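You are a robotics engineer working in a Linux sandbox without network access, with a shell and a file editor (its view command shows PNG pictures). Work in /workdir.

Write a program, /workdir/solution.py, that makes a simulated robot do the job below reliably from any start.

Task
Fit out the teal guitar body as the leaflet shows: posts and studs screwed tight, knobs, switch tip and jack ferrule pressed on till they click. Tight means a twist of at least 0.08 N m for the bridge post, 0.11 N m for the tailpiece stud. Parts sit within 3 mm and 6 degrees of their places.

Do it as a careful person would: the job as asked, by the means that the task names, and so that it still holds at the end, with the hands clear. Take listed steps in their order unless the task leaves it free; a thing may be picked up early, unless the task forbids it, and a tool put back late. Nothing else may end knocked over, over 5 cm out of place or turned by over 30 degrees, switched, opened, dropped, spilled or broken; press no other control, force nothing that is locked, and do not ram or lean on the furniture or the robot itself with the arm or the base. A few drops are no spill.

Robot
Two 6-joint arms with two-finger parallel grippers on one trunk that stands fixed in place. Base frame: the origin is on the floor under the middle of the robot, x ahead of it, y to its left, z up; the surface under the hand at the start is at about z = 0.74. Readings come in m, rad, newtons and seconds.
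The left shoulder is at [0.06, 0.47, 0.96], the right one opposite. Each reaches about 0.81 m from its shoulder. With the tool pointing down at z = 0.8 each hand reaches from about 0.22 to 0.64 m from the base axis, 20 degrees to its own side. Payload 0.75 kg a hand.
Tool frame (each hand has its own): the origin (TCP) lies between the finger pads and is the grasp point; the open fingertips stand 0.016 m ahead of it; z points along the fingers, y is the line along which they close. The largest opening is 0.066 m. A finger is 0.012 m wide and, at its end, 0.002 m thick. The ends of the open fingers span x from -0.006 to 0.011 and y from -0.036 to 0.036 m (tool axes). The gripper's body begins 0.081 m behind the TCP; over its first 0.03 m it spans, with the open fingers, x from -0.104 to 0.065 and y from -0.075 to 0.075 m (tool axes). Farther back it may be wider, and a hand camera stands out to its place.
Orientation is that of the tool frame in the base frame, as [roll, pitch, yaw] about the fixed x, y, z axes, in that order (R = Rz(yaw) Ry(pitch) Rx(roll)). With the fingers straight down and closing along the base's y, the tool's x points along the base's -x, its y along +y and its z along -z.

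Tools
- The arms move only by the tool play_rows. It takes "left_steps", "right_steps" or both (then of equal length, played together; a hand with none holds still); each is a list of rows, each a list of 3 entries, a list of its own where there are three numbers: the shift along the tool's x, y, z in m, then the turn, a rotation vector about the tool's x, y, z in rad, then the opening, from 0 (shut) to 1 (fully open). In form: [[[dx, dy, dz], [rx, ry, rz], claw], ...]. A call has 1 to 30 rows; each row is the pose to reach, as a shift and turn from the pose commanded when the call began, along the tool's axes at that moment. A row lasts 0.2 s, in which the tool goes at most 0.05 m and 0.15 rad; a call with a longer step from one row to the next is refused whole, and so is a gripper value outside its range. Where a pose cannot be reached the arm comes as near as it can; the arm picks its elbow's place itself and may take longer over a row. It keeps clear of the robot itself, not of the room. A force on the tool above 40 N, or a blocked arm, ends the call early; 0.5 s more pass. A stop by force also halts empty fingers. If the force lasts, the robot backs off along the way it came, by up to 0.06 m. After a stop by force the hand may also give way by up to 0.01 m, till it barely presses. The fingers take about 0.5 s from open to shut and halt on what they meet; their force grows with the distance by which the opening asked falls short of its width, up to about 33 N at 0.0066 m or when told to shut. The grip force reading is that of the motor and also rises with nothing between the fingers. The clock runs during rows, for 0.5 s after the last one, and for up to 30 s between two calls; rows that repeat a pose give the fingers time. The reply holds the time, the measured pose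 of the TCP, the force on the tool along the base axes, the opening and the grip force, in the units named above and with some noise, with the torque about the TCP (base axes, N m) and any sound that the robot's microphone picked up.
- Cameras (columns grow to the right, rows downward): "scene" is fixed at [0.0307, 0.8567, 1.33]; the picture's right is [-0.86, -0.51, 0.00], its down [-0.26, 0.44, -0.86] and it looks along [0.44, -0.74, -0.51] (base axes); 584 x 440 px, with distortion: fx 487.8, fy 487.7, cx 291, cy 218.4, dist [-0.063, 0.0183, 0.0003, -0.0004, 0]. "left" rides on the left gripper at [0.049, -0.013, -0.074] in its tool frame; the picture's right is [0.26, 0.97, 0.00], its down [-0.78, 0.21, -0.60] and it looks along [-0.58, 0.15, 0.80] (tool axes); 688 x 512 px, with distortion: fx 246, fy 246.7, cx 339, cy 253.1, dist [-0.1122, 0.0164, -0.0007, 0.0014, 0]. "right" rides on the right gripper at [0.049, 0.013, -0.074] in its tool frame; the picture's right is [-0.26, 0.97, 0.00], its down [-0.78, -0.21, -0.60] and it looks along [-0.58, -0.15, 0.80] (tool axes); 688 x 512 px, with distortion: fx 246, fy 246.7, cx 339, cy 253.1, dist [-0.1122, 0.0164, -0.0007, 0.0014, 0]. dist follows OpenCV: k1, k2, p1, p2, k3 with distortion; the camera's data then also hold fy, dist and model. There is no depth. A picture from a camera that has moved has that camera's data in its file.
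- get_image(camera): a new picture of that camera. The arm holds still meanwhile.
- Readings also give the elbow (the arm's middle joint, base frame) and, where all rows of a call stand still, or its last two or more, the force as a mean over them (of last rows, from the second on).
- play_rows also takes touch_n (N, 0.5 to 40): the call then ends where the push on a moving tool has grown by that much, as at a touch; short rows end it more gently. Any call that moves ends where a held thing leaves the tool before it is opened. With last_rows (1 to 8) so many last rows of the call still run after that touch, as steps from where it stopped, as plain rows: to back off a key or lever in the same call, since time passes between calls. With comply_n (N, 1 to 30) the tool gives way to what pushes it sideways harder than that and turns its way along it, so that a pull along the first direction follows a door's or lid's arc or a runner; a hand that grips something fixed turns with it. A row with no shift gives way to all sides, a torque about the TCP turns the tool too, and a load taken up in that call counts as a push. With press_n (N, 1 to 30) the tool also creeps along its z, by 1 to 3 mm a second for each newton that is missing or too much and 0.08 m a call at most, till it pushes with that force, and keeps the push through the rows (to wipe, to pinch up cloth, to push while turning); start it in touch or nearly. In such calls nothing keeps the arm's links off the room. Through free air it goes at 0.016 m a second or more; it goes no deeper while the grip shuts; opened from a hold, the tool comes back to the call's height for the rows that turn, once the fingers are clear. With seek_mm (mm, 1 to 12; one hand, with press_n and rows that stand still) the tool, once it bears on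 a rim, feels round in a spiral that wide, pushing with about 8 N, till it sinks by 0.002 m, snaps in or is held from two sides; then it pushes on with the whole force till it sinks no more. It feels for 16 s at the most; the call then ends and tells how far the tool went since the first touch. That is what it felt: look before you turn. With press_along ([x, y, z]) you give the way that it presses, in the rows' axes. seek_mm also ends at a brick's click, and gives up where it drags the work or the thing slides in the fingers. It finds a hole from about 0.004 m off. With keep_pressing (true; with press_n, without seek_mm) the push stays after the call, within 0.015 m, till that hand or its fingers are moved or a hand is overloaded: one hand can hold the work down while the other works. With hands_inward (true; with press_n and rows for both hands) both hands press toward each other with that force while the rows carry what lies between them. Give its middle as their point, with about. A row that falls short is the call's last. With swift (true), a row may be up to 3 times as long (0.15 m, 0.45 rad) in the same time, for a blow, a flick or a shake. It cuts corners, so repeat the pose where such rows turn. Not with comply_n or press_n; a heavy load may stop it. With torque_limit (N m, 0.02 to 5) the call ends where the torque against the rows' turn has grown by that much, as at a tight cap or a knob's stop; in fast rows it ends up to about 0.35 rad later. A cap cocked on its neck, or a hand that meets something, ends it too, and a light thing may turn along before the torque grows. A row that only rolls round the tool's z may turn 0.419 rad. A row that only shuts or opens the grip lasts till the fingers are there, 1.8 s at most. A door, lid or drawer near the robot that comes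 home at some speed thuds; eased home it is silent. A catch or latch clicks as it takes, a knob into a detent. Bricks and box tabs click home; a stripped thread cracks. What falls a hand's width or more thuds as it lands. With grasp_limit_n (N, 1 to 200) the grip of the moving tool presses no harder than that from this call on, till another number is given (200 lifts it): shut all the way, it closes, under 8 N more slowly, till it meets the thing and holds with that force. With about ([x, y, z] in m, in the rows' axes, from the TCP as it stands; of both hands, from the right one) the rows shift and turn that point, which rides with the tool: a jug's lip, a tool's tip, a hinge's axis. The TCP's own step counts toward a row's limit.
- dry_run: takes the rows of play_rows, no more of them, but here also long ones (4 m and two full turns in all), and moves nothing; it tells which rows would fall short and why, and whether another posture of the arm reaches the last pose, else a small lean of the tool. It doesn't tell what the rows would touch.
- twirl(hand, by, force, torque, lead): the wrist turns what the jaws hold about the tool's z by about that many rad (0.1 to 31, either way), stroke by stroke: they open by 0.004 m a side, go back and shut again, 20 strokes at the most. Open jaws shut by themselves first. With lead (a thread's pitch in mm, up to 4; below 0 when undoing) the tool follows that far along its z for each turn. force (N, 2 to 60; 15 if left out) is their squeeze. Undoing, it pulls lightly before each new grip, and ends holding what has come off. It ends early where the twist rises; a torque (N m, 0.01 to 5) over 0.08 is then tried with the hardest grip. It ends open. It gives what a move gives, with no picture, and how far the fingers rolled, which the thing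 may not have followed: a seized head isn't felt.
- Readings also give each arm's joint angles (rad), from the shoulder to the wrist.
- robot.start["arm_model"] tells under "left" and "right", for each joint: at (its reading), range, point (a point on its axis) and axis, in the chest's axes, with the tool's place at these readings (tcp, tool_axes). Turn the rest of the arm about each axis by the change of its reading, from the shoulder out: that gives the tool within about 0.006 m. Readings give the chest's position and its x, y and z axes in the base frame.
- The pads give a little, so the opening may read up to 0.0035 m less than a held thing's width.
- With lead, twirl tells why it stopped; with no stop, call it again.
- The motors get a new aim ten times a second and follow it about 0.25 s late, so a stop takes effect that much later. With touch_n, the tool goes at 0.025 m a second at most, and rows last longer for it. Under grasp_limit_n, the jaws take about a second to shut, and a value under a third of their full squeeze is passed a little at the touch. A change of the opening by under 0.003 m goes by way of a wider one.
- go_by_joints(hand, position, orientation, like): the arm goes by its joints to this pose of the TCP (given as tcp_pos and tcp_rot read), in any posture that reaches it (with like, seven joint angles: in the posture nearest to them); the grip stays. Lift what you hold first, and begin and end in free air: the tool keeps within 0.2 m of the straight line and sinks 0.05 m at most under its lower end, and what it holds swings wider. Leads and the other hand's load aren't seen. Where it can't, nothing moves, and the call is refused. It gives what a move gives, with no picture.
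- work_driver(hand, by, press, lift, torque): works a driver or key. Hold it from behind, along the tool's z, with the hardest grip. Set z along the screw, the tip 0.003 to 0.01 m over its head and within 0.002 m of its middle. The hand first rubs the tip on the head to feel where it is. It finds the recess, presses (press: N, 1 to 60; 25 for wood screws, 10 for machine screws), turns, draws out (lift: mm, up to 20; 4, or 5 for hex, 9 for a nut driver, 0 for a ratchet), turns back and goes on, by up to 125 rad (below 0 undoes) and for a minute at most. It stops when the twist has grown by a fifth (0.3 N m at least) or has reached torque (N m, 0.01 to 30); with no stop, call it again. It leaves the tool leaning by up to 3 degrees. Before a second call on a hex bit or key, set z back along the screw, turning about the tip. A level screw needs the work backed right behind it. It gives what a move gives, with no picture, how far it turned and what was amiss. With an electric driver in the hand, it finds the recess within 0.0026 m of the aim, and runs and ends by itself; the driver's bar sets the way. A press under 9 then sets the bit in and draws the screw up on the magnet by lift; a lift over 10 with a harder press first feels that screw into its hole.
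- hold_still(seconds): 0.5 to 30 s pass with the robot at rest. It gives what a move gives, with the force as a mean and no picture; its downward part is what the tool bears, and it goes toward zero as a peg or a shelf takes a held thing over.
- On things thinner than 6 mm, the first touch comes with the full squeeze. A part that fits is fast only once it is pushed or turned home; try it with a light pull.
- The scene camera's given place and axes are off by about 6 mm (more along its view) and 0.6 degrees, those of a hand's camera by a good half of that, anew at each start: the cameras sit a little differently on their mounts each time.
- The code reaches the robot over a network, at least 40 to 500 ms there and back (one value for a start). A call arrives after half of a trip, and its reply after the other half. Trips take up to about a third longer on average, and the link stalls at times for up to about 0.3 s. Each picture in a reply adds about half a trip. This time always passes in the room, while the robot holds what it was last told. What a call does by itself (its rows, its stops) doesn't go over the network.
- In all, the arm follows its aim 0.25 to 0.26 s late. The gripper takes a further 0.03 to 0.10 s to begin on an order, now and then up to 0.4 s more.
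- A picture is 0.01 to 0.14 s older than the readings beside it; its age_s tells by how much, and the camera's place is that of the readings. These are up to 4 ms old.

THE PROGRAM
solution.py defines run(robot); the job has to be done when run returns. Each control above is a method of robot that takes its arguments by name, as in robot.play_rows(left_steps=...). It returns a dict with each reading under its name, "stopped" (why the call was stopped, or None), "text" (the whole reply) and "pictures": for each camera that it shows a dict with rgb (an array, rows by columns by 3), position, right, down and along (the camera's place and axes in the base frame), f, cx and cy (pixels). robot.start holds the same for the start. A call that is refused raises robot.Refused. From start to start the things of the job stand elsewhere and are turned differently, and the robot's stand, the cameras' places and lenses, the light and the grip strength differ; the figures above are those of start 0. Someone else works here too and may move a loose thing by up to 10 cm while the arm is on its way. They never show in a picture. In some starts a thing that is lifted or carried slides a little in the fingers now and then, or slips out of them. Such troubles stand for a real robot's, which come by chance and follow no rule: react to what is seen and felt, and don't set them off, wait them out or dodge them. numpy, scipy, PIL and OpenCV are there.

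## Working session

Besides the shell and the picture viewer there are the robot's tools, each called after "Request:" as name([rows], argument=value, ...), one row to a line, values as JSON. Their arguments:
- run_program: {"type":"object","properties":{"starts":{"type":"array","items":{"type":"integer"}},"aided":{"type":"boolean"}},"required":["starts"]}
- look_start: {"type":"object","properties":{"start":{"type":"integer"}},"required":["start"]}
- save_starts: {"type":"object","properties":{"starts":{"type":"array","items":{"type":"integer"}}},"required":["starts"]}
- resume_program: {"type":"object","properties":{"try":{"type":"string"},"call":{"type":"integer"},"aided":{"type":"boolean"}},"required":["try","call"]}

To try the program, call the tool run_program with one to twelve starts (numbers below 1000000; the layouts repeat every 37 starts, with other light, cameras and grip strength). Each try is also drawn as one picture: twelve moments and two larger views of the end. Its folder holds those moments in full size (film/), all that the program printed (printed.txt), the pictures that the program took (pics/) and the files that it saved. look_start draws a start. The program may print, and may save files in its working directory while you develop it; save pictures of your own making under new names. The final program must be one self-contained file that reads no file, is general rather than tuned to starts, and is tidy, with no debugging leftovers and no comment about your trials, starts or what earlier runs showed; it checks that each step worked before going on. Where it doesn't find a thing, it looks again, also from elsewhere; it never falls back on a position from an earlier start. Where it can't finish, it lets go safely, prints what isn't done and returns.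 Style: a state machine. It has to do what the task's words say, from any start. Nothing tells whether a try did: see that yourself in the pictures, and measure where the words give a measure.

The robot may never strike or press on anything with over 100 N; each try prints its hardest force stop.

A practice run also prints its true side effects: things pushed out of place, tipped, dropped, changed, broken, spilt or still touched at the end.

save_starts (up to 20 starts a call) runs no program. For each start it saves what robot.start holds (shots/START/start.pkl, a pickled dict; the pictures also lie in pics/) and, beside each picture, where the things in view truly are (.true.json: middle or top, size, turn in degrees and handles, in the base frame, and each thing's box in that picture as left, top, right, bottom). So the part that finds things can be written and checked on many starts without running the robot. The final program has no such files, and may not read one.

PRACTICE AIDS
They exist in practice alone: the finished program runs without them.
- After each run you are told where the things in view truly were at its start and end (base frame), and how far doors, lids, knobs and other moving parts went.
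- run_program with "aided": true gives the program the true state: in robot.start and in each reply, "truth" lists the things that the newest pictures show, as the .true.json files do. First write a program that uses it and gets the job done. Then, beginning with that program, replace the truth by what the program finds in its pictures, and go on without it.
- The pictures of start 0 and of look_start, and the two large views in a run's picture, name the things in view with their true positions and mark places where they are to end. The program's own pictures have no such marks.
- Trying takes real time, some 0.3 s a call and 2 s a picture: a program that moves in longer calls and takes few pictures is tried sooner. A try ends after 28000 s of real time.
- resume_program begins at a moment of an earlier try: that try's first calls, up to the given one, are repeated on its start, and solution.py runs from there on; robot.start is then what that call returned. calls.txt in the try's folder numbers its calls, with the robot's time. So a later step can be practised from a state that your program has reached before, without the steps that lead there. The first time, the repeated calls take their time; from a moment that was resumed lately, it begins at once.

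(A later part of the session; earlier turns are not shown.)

Request:
run_program(starts=[14,16,17,18,19,20,21,22,23,52], aided=true)

```text
start 14: the program ran to its end; ended at 2296 s after 1158 calls; force stops 0; side effects: none; picture: runs/023_start14/film.png
truly, at the start (base frame, m): neck pickup middle [0.283, -0.388, 0.752], turned -173.0 degrees; pickup ring middle [0.493, -0.418, 0.744], turned -147.0 degrees; bridge pickup middle [0.382, -0.335, 0.752], turned 97.0 degrees; pickup ring middle [0.689, -0.533, 0.744], turned 156.0 degrees; guitar bridge middle [0.734, -0.334, 0.746], turned 55.0 degrees; tailpiece middle [0.483, -0.58, 0.746], turned -142.0 degrees; white pickguard middle [0.572, 0.251, 0.758], turned -95.0 degrees; switch washer middle [0.502, 0.314, 0.757], turned -95.0 degrees; bridge post middle [0.387, -0.459, 0.754], turned -127.0 degrees; tailpiece stud middle [0.697, -0.398, 0.755], turned -158.0 degrees; bridge post middle [0.344, -0.523, 0.754], turned -9.0 degrees; tailpiece stud middle [0.556, -0.529, 0.755], turned -7.0 degrees; volume knob middle [0.409, 0.243, 0.747], turned -119.0 degrees; volume knob middle [0.654, 0.186, 0.747], turned -177.0 degrees; tone knob middle [0.295, 0.281, 0.747], turned 13.0 degrees; tone knob middle [0.32, 0.426, 0.747], turned -47.0 degrees
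truly, at the end (base frame, m): neck pickup middle [0.464, -0.161, 0.782], turned -90.0 degrees; pickup ring middle [0.464, -0.076, 0.788], turned -90.0 degrees; bridge pickup middle [0.464, -0.076, 0.782], turned 90.0 degrees; pickup ring middle [0.463, -0.161, 0.788], turned 90.0 degrees; guitar bridge middle [0.465, -0.022, 0.798], turned 90.0 degrees; tailpiece middle [0.465, 0.025, 0.79], turned 90.0 degrees; white pickguard middle [0.392, -0.127, 0.785], turned -90.0 degrees; switch washer middle [0.548, -0.21, 0.785], turned -172.0 degrees; bridge post middle [0.502, -0.022, 0.788], turned 169.0 degrees; tailpiece stud middle [0.506, 0.025, 0.788], turned -144.0 degrees; bridge post middle [0.428, -0.022, 0.788], turned 164.0 degrees; tailpiece stud middle [0.424, 0.026, 0.788], turned -35.0 degrees; volume knob middle [0.375, -0.015, 0.794], turned -149.0 degrees; volume knob middle [0.335, 0.015, 0.794], turned 146.0 degrees; tone knob middle [0.38, 0.058, 0.794], turned -1.0 degrees; tone knob middle [0.341, 0.076, 0.794], turned -91.0 degrees
calls 1158 pics 151 sim 2296 wall 2592 cpu 372 mem 293 left []

start 16: the program ran to its end; ended at 1776 s after 1062 calls; force stops 1, the hardest at 40 N; side effects: none; picture: runs/023_start16/film.png
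truly, at the start (base frame, m): neck pickup middle [0.346, -0.4, 0.752], turned -139.0 degrees; pickup ring middle [0.378, -0.553, 0.744], turned -165.0 degrees; bridge pickup middle [0.635, -0.375, 0.752], turned 160.0 degrees; pickup ring middle [0.492, -0.428, 0.744], turned 85.0 degrees; guitar bridge middle [0.414, -0.37, 0.746], turned 178.0 degrees; tailpiece middle [0.515, -0.599, 0.746], turned 62.0 degrees; white pickguard middle [0.58, 0.298, 0.758], turned -91.0 degrees; switch washer middle [0.505, 0.354, 0.757], turned -91.0 degrees; bridge post middle [0.324, -0.325, 0.754], turned 38.0 degrees; tailpiece stud middle [0.312, -0.473, 0.755], turned 59.0 degrees; bridge post middle [0.517, -0.502, 0.754], turned 115.0 degrees; tailpiece stud middle [0.377, -0.328, 0.755], turned -109.0 degrees; volume knob middle [0.753, 0.312, 0.747], turned -126.0 degrees; volume knob middle [0.415, 0.355, 0.747], turned 2.0 degrees; tone knob middle [0.409, 0.176, 0.747], turned 132.0 degrees; tone knob middle [0.354, 0.439, 0.747], turned 31.0 degrees
truly, at the end (base frame, m): neck pickup middle [0.463, -0.159, 0.782], turned -90.0 degrees; pickup ring middle [0.462, -0.159, 0.788], turned -90.0 degrees; bridge pickup middle [0.463, -0.075, 0.782], turned 90.0 degrees; pickup ring middle [0.463, -0.075, 0.788], turned 90.0 degrees; guitar bridge middle [0.463, -0.021, 0.798], turned -90.0 degrees; tailpiece middle [0.463, 0.026, 0.79], turned -90.0 degrees; white pickguard middle [0.391, -0.127, 0.785], turned -90.0 degrees; switch washer middle [0.548, -0.21, 0.785], turned -174.0 degrees; bridge post middle [0.5, -0.021, 0.788], turned 148.0 degrees; tailpiece stud middle [0.422, 0.027, 0.788], turned -168.0 degrees; bridge post middle [0.426, -0.021, 0.788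], turned 157.0 degrees; volume knob middle [0.333, 0.016, 0.794], turned 143.0 degrees; volume knob middle [0.373, -0.014, 0.794], turned -44.0 degrees; tone knob middle [0.378, 0.059, 0.794], turned 131.0 degrees; tone knob middle [0.338, 0.077, 0.794], turned -29.0 degrees; switch tip middle [0.547, -0.209, 0.8], turned 100.0 degrees
calls 1062 pics 117 sim 1776 wall 1973 cpu 184 mem 290 left []

start 17: the program ran to its end; ended at 2175 s after 1148 calls; force stops 0; side effects: gb washer on the floor; picture: runs/023_start17/film.png
truly, at the start (base frame, m): neck pickup middle [0.422, -0.283, 0.752], turned -148.0 degrees; pickup ring middle [0.698, -0.342, 0.744], turned 36.0 degrees; bridge pickup middle [0.468, -0.384, 0.752], turned -36.0 degrees; pickup ring middle [0.612, -0.47, 0.744], turned -109.0 degrees; guitar bridge middle [0.33, -0.413, 0.746], turned 100.0 degrees; tailpiece middle [0.321, -0.252, 0.746], turned 77.0 degrees; white pickguard middle [0.572, 0.354, 0.758], turned -95.0 degrees; switch washer middle [0.501, 0.415, 0.757], turned -95.0 degrees; bridge post middle [0.709, -0.274, 0.754], turned -52.0 degrees; tailpiece stud middle [0.421, -0.486, 0.755], turned 16.0 degrees; bridge post middle [0.703, -0.221, 0.754], turned 3.0 degrees; tailpiece stud middle [0.524, -0.464, 0.755], turned -73.0 degrees; volume knob middle [0.369, 0.312, 0.747], turned -59.0 degrees; volume knob middle [0.319, 0.405, 0.747], turned 39.0 degrees; tone knob middle [0.425, 0.482, 0.747], turned -105.0 degrees; tone knob middle [0.421, 0.297, 0.747], turned -143.0 degrees
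truly, at the end (base frame, m): pickup ring middle [0.463, 0.027, 0.788], turned 90.0 degrees; bridge pickup middle [0.462, 0.027, 0.782], turned 90.0 degrees; pickup ring middle [0.463, -0.058, 0.788], turned -90.0 degrees; guitar bridge middle [0.461, 0.08, 0.798], turned -90.0 degrees; tailpiece middle [0.461, 0.128, 0.79], turned -90.0 degrees; white pickguard middle [0.39, -0.026, 0.785], turned -90.0 degrees; tailpiece stud middle [0.42, 0.127, 0.788], turned 107.0 degrees; bridge post middle [0.499, 0.08, 0.788], turned 33.0 degrees; tailpiece stud middle [0.502, 0.128, 0.788], turned 20.0 degrees; volume knob middle [0.369, 0.312, 0.747], turned -59.0 degrees; volume knob middle [0.319, 0.405, 0.747], turned 39.0 degrees; tone knob middle [0.425, 0.482, 0.747], turned -105.0 degrees; tone knob middle [0.421, 0.297, 0.747], turned -143.0 degrees; switch tip middle [0.291, 0.318, 0.749], turned 123.0 degrees; jack ferrule middle [0.411, 0.213, 0.782], turned 150.0 degrees; trim board middle [0.536, 0.357, 0.751], turned -95.0 degrees
calls 1148 pics 192 sim 2175 wall 2557 cpu 601 mem 291 left [12, 13, 14, 15, 16, 17]

start 18: the program ran to its end; ended at 2242 s after 1286 calls; force stops 0; side effects: none; picture: runs/023_start18/film.png
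truly, at the start (base frame, m): neck pickup middle [0.324, -0.255, 0.752], turned 21.0 degrees; pickup ring middle [0.43, -0.247, 0.744], turned -81.0 degrees; bridge pickup middle [0.43, -0.338, 0.752], turned -79.0 degrees; pickup ring middle [0.585, -0.499, 0.744], turned 130.0 degrees; guitar bridge middle [0.39, -0.464, 0.746], turned -124.0 degrees; tailpiece middle [0.49, -0.399, 0.746], turned -90.0 degrees; white pickguard middle [0.573, 0.375, 0.758], turned -90.0 degrees; switch washer middle [0.498, 0.43, 0.757], turned -90.0 degrees; bridge post middle [0.643, -0.175, 0.754], turned 21.0 degrees; tailpiece stud middle [0.611, -0.232, 0.755], turned 145.0 degrees; bridge post middle [0.281, -0.33, 0.754], turned -144.0 degrees; tailpiece stud middle [0.673, -0.324, 0.755], turned -129.0 degrees; volume knob middle [0.432, 0.395, 0.747], turned 171.0 degrees; volume knob middle [0.466, 0.499, 0.747], turned 89.0 degrees; tone knob middle [0.706, 0.361, 0.747], turned 77.0 degrees; tone knob middle [0.33, 0.295, 0.747], turned -82.0 degrees
truly, at the end (base frame, m): neck pickup middle [0.456, -0.069, 0.782], turned -91.0 degrees; pickup ring middle [0.459, 0.018, 0.788], turned 89.0 degrees; bridge pickup middle [0.458, 0.017, 0.782], turned 89.0 degrees; pickup ring middle [0.456, -0.069, 0.788], turned 89.0 degrees; guitar bridge middle [0.459, 0.069, 0.798], turned 89.0 degrees; tailpiece middle [0.459, 0.117, 0.79], turned 89.0 degrees; white pickguard middle [0.385, -0.035, 0.785], turned -91.0 degrees; switch washer middle [0.54, -0.12, 0.785], turned -154.0 degrees; bridge post middle [0.496, 0.069, 0.788], turned -117.0 degrees; tailpiece stud middle [0.501, 0.117, 0.788], turned -155.0 degrees; bridge post middle [0.422, 0.07, 0.788], turned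 165.0 degrees; tailpiece stud middle [0.419, 0.118, 0.788], turned -98.0 degrees; volume knob middle [0.369, 0.078, 0.794], turned 139.0 degrees; volume knob middle [0.33, 0.108, 0.794], turned 42.0 degrees; tone knob middle [0.335, 0.169, 0.794], turned 89.0 degrees; tone knob middle [0.375, 0.151, 0.794], turned -100.0 degrees
calls 1286 pics 187 sim 2241 wall 2847 cpu 446 mem 289 left []

start 19: the program ran to its end; ended at 1817 s after 1038 calls; force stops 0; side effects: none; picture: runs/023_start19/film.png
truly, at the start (base frame, m): neck pickup middle [0.355, -0.291, 0.752], turned -99.0 degrees; pickup ring middle [0.746, -0.353, 0.744], turned -146.0 degrees; bridge pickup middle [0.372, -0.394, 0.752], turned 110.0 degrees; pickup ring middle [0.342, -0.502, 0.744], turned -62.0 degrees; guitar bridge middle [0.266, -0.435, 0.746], turned 178.0 degrees; tailpiece middle [0.492, -0.409, 0.746], turned 116.0 degrees; white pickguard middle [0.568, 0.336, 0.758], turned -91.0 degrees; switch washer middle [0.494, 0.393, 0.757], turned -91.0 degrees; bridge post middle [0.443, -0.299, 0.754], turned -95.0 degrees; tailpiece stud middle [0.285, -0.3, 0.755], turned 168.0 degrees; bridge post middle [0.695, -0.18, 0.754], turned 116.0 degrees; tailpiece stud middle [0.425, -0.536, 0.755], turned 39.0 degrees; volume knob middle [0.648, 0.275, 0.747], turned 78.0 degrees; volume knob middle [0.304, 0.263, 0.747], turned -177.0 degrees; tone knob middle [0.392, 0.265, 0.747], turned -42.0 degrees; tone knob middle [0.37, 0.416, 0.747], turned -38.0 degrees
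truly, at the end (base frame, m): neck pickup middle [0.462, -0.112, 0.782], turned -90.0 degrees; pickup ring middle [0.463, -0.025, 0.788], turned -90.0 degrees; bridge pickup middle [0.462, -0.026, 0.782], turned -90.0 degrees; pickup ring middle [0.461, -0.112, 0.788], turned -90.0 degrees; guitar bridge middle [0.462, 0.027, 0.798], turned -90.0 degrees; tailpiece middle [0.461, 0.075, 0.79], turned -89.0 degrees; white pickguard middle [0.39, -0.079, 0.785], turned -90.0 degrees; switch washer middle [0.546, -0.16, 0.785], turned -128.0 degrees; bridge post middle [0.499, 0.027, 0.788], turned -102.0 degrees; tailpiece stud middle [0.503, 0.075, 0.788], turned 110.0 degrees; bridge post middle [0.425, 0.027, 0.788], turned 113.0 degrees; tailpiece stud middle [0.421, 0.075, 0.788], turned 124.0 degrees; volume knob middle [0.332, 0.064, 0.794], turned 35.0 degrees; volume knob middle [0.372, 0.034, 0.794], turned 169.0 degrees; tone knob middle [0.377, 0.107, 0.794], turned -56.0 degrees; tone knob middle [0.337, 0.125, 0.794], turned -66.0 degrees
calls 1038 pics 135 sim 1817 wall 2141 cpu 320 mem 290 left []

start 20: the program ran to its end; ended at 1570 s after 799 calls; force stops 0; side effects: none; picture: runs/023_start20/film.png
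truly, at the start (base frame, m): neck pickup middle [0.312, -0.186, 0.752], turned -81.0 degrees; pickup ring middle [0.427, -0.204, 0.744], turned -93.0 degrees; bridge pickup middle [0.302, -0.263, 0.752], turned -171.0 degrees; pickup ring middle [0.443, -0.275, 0.744], turned -86.0 degrees; guitar bridge middle [0.607, -0.359, 0.746], turned -174.0 degrees; tailpiece middle [0.405, -0.441, 0.746], turned 141.0 degrees; white pickguard middle [0.559, 0.449, 0.758], turned -64.0 degrees; switch washer middle [0.467, 0.466, 0.757], turned -64.0 degrees; bridge post middle [0.551, -0.324, 0.754], turned 50.0 degrees; tailpiece stud middle [0.397, -0.344, 0.755], turned 102.0 degrees; bridge post middle [0.578, -0.219, 0.754], turned -122.0 degrees; tailpiece stud middle [0.57, -0.408, 0.755], turned 177.0 degrees; volume knob middle [0.32, 0.351, 0.747], turned 9.0 degrees; volume knob middle [0.385, 0.342, 0.747], turned -88.0 degrees; tone knob middle [0.268, 0.45, 0.747], turned 7.0 degrees; tone knob middle [0.233, 0.402, 0.747], turned 95.0 degrees
truly, at the end (base frame, m): neck pickup middle [0.413, -0.008, 0.782], turned 91.0 degrees; pickup ring middle [0.413, 0.076, 0.788], turned 90.0 degrees; bridge pickup middle [0.412, 0.076, 0.782], turned -90.0 degrees; pickup ring middle [0.413, -0.008, 0.788], turned -89.0 degrees; guitar bridge middle [0.412, 0.13, 0.798], turned -90.0 degrees; tailpiece middle [0.411, 0.178, 0.79], turned -90.0 degrees; white pickguard middle [0.34, 0.023, 0.785], turned -89.0 degrees; switch washer middle [0.496, -0.058, 0.785], turned -157.0 degrees; bridge post middle [0.375, 0.129, 0.788], turned 125.0 degrees; tailpiece stud middle [0.453, 0.178, 0.788], turned -178.0 degrees; tailpiece stud middle [0.371, 0.177, 0.788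], turned -76.0 degrees; volume knob middle [0.322, 0.136, 0.794], turned -20.0 degrees; volume knob middle [0.282, 0.166, 0.794], turned -132.0 degrees; tone knob middle [0.287, 0.227, 0.794], turned -37.0 degrees; tone knob middle [0.327, 0.209, 0.794], turned 66.0 degrees; switch tip middle [0.497, -0.058, 0.799], turned -137.0 degrees
calls 799 pics 106 sim 1569 wall 1728 cpu 161 mem 292 left []

start 21: the program ran to its end; ended at 1340 s after 752 calls; force stops 0; side effects: none; picture: runs/023_start21/film.png
truly, at the start (base frame, m): neck pickup middle [0.301, -0.405, 0.752], turned 82.0 degrees; pickup ring middle [0.608, -0.328, 0.744], turned 103.0 degrees; bridge pickup middle [0.314, -0.302, 0.752], turned -180.0 degrees; pickup ring middle [0.412, -0.364, 0.744], turned 35.0 degrees; guitar bridge middle [0.607, -0.434, 0.746], turned -68.0 degrees; tailpiece middle [0.454, -0.54, 0.746], turned 39.0 degrees; white pickguard middle [0.531, 0.301, 0.758], turned -92.0 degrees; switch washer middle [0.457, 0.358, 0.757], turned -92.0 degrees; bridge post middle [0.377, -0.38, 0.75], turned -80.0 degrees; tailpiece stud middle [0.697, -0.309, 0.755], turned 135.0 degrees; bridge post middle [0.377, -0.445, 0.754], turned 61.0 degrees; tailpiece stud middle [0.309, -0.483, 0.755], turned 2.0 degrees; volume knob middle [0.641, 0.357, 0.747], turned 122.0 degrees; tone knob middle [0.242, 0.339, 0.747], turned -80.0 degrees; tone knob middle [0.218, 0.0, 0.747], turned -164.0 degrees; switch tip middle [0.605, 0.295, 0.749], turned -133.0 degrees
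truly, at the end (base frame, m): neck pickup middle [0.412, -0.109, 0.782], turned 90.0 degrees; pickup ring middle [0.413, -0.11, 0.788], turned 90.0 degrees; bridge pickup middle [0.412, -0.025, 0.782], turned 90.0 degrees; pickup ring middle [0.412, -0.024, 0.788], turned 90.0 degrees; guitar bridge middle [0.411, 0.029, 0.798], turned -89.0 degrees; tailpiece middle [0.411, 0.077, 0.79], turned -90.0 degrees; white pickguard middle [0.34, -0.077, 0.785], turned -90.0 degrees; switch washer middle [0.496, -0.159, 0.785], turned -38.0 degrees; bridge post middle [0.375, 0.029, 0.788], turned 141.0 degrees; tailpiece stud middle [0.453, 0.077, 0.788], turned 142.0 degrees; bridge post middle [0.449, 0.029, 0.788], turned -171.0 degrees; tailpiece stud middle [0.371, 0.077, 0.788], turned -151.0 degrees; volume knob middle [0.282, 0.065, 0.794], turned 147.0 degrees; volume knob middle [0.322, 0.036, 0.794], turned 79.0 degrees; tone knob middle [0.286, 0.126, 0.794], turned -109.0 degrees; tone knob middle [0.326, 0.109, 0.794], turned -57.0 degrees
calls 752 pics 104 sim 1340 wall 1593 cpu 201 mem 293 left []

start 22: the program ran to its end; ended at 1578 s after 791 calls; force stops 0; side effects: none; picture: runs/023_start22/film.png
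truly, at the start (base frame, m): neck pickup middle [0.265, -0.248, 0.752], turned 29.0 degrees; pickup ring middle [0.41, -0.192, 0.744], turned 85.0 degrees; bridge pickup middle [0.603, -0.211, 0.752], turned 47.0 degrees; pickup ring middle [0.551, -0.423, 0.744], turned 76.0 degrees; guitar bridge middle [0.277, -0.362, 0.746], turned -127.0 degrees; tailpiece middle [0.397, -0.415, 0.746], turned 32.0 degrees; white pickguard middle [0.523, 0.425, 0.758], turned -90.0 degrees; switch washer middle [0.448, 0.48, 0.757], turned -90.0 degrees; bridge post middle [0.698, -0.281, 0.754], turned -45.0 degrees; tailpiece stud middle [0.404, -0.4, 0.755], turned -156.0 degrees; bridge post middle [0.535, -0.42, 0.75], turned -25.0 degrees; tailpiece stud middle [0.373, -0.28, 0.748], turned -39.0 degrees; volume knob middle [0.542, 0.56, 0.747], turned -163.0 degrees; volume knob middle [0.254, 0.462, 0.747], turned 97.0 degrees; tone knob middle [0.366, 0.478, 0.747], turned 10.0 degrees; tone knob middle [0.286, 0.352, 0.747], turned 15.0 degrees
truly, at the end (base frame, m): neck pickup middle [0.413, -0.008, 0.782], turned 90.0 degrees; pickup ring middle [0.414, 0.078, 0.788], turned -90.0 degrees; bridge pickup middle [0.413, 0.078, 0.782], turned -90.0 degrees; pickup ring middle [0.413, -0.008, 0.788], turned 90.0 degrees; guitar bridge middle [0.413, 0.13, 0.798], turned 90.0 degrees; tailpiece middle [0.412, 0.178, 0.79], turned -90.0 degrees; white pickguard middle [0.34, 0.025, 0.785], turned -90.0 degrees; switch washer middle [0.498, -0.058, 0.785], turned 156.0 degrees; tailpiece stud middle [0.454, 0.178, 0.788], turned -27.0 degrees; bridge post middle [0.376, 0.13, 0.788], turned 46.0 degrees; tailpiece stud middle [0.372, 0.178, 0.788], turned -74.0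 degrees; volume knob middle [0.283, 0.167, 0.794], turned 121.0 degrees; volume knob middle [0.323, 0.137, 0.794], turned 51.0 degrees; tone knob middle [0.288, 0.228, 0.794], turned -35.0 degrees; tone knob middle [0.328, 0.21, 0.794], turned -2.0 degrees; switch tip middle [0.497, -0.058, 0.8], turned 90.0 degrees
calls 791 pics 112 sim 1578 wall 1761 cpu 203 mem 290 left []

start 23: the program ran to its end; ended at 1765 s after 831 calls; force stops 0; side effects: none; picture: runs/023_start23/film.png
truly, at the start (base frame, m): neck pickup middle [0.276, -0.137, 0.752], turned -84.0 degrees; pickup ring middle [0.42, -0.251, 0.744], turned -39.0 degrees; bridge pickup middle [0.318, -0.222, 0.752], turned 20.0 degrees; pickup ring middle [0.673, -0.165, 0.744], turned 16.0 degrees; guitar bridge middle [0.312, -0.377, 0.746], turned 36.0 degrees; tailpiece middle [0.463, -0.386, 0.746], turned -170.0 degrees; white pickguard middle [0.523, 0.475, 0.758], turned -90.0 degrees; switch washer middle [0.448, 0.53, 0.757], turned -90.0 degrees; bridge post middle [0.432, -0.239, 0.75], turned 176.0 degrees; tailpiece stud middle [0.403, -0.174, 0.755], turned -110.0 degrees; bridge post middle [0.242, -0.197, 0.754], turned 15.0 degrees; tailpiece stud middle [0.412, -0.294, 0.763], turned 16.0 degrees; volume knob middle [0.293, 0.408, 0.747], turned 86.0 degrees; volume knob middle [0.452, 0.592, 0.747], turned -159.0 degrees; tone knob middle [0.23, 0.497, 0.747], turned 2.0 degrees; tone knob middle [0.309, 0.528, 0.747], turned 16.0 degrees
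truly, at the end (base frame, m): neck pickup middle [0.412, 0.041, 0.782], turned 91.0 degrees; pickup ring middle [0.411, 0.127, 0.788], turned -89.0 degrees; bridge pickup middle [0.41, 0.127, 0.782], turned 91.0 degrees; pickup ring middle [0.412, 0.041, 0.788], turned 91.0 degrees; guitar bridge middle [0.41, 0.18, 0.798], turned -89.0 degrees; tailpiece middle [0.409, 0.228, 0.79], turned -90.0 degrees; white pickguard middle [0.339, 0.074, 0.785], turned -89.0 degrees; switch washer middle [0.496, -0.008, 0.785], turned 158.0 degrees; bridge post middle [0.373, 0.179, 0.788], turned 25.0 degrees; tailpiece stud middle [0.451, 0.228, 0.788], turned -46.0 degrees; bridge post middle [0.447, 0.18, 0.788], turned 53.0 degrees; tailpiece stud middle [0.369, 0.227, 0.788], turned -3.0 degrees; volume knob middle [0.32, 0.186, 0.794], turned 57.0 degrees; volume knob middle [0.28, 0.215, 0.794], turned 143.0 degrees; tone knob middle [0.324, 0.259, 0.794], turned -58.0 degrees; tone knob middle [0.284, 0.276, 0.794], turned -44.0 degrees
calls 831 pics 112 sim 1765 wall 1883 cpu 184 mem 293 left []

start 52: the program ran to its end; ended at 1388 s after 785 calls; force stops 0; side effects: none; picture: runs/023_start52/film.png
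truly, at the start (base frame, m): neck pickup middle [0.328, -0.149, 0.752], turned -53.0 degrees; pickup ring middle [0.437, -0.149, 0.744], turned -70.0 degrees; bridge pickup middle [0.43, -0.332, 0.752], turned -74.0 degrees; pickup ring middle [0.478, -0.258, 0.744], turned -80.0 degrees; guitar bridge middle [0.532, -0.352, 0.746], turned 179.0 degrees; tailpiece middle [0.339, -0.246, 0.746], turned -103.0 degrees; white pickguard middle [0.573, 0.475, 0.758], turned -90.0 degrees; switch washer middle [0.498, 0.53, 0.757], turned -90.0 degrees; bridge post middle [0.346, -0.31, 0.754], turned -83.0 degrees; tailpiece stud middle [0.346, -0.37, 0.755], turned 112.0 degrees; bridge post middle [0.515, -0.181, 0.754], turned 141.0 degrees; tailpiece stud middle [0.484, -0.429, 0.755], turned -13.0 degrees; volume knob middle [0.372, 0.383, 0.747], turned 61.0 degrees; volume knob middle [0.304, 0.437, 0.747], turned 91.0 degrees; tone knob middle [0.375, 0.431, 0.747], turned 2.0 degrees; tone knob middle [0.366, 0.499, 0.747], turned 30.0 degrees
truly, at the end (base frame, m): neck pickup middle [0.462, 0.042, 0.782], turned 90.0 degrees; pickup ring middle [0.462, 0.126, 0.788], turned 90.0 degrees; bridge pickup middle [0.462, 0.127, 0.782], turned -90.0 degrees; pickup ring middle [0.462, 0.042, 0.788], turned 90.0 degrees; guitar bridge middle [0.461, 0.18, 0.798], turned -89.0 degrees; tailpiece middle [0.46, 0.227, 0.79], turned -90.0 degrees; white pickguard middle [0.389, 0.074, 0.785], turned -89.0 degrees; switch washer middle [0.547, -0.008, 0.785], turned -90.0 degrees; bridge post middle [0.424, 0.179, 0.788], turned -51.0 degrees; tailpiece stud middle [0.502, 0.228, 0.788], turned -168.0 degrees; bridge post middle [0.498, 0.18, 0.788], turned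 -155.0 degrees; tailpiece stud middle [0.42, 0.227, 0.788], turned 79.0 degrees; volume knob middle [0.371, 0.186, 0.794], turned 32.0 degrees; volume knob middle [0.331, 0.215, 0.794], turned 67.0 degrees; tone knob middle [0.376, 0.259, 0.794], turned -27.0 degrees; tone knob middle [0.336, 0.276, 0.794], turned -3.0 degrees
calls 785 pics 105 sim 1388 wall 1599 cpu 190 mem 290 left []
```

```bash
cd /workdir/dev; python3 s.py 023_start17; wc -l src/*.py
```

```text
== 023_start17
survey body [466.3 72.7 785. -90.6]
0 #46 R36> I V75,81,
1 #68 R28> I(stir4)>f D L0> I V82,82,
0 #112 R! 25.7 T!0.10 T!0.13 V82,82,
1 #168 R! 24.9 T!0.40 T!0.08 V77,77,
2 #213 R0f D L0> {SLIP#244} S#245 SC:e15/0.55t0=t0 L0> I> I V69,69,
3 #305 R0f D L4>> I V66,66,
4 #345 R0f D L0> I V49,52,65,64,
3 #389 R! 38.6 T!0.06 T!0.04 V80,82,
4 #436 R! 38.0 T!0.37 T!0.42 V87,87,
5 #479 R4f D L8> I V68,69,
6 #515 R24> I V67,65,
7 #536 R4>f D R4> I V80,81,
8 #579 R16f D L12> I V77,77,
9 #613 R4> I V82,82,
10 #633 L8> I V78,79,
11 #652 L0>> I*p V79,81,
12 #672 L0f D R12~ {#705 heard: thud} S#707 SC:no SC:no S#752 S#769 S#786 S#803 S#820 S#837 S#856 SC:no SC:no SC:no S#914 SC:no S#946 SC:no S#976 SC:no SC:no S#1021 S#1038 S#1055 SC:no S#1087 SC:no SC:no S#1130 S#1147 | No switch washer was found. W | calls 1148 pics 192 sim 2175 wall 2557 cpu 601 mem 291 left [12, 13, 14, 15, 16, 17]
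   161 src/a_kin.py
   311 src/b_vis.py
   187 src/c_body.py
   330 src/d_parts.py
   251 src/e_arm.py
   195 src/f_bench.py
   178 src/g_plan.py
   612 src/h_job.py
  2225 total
```

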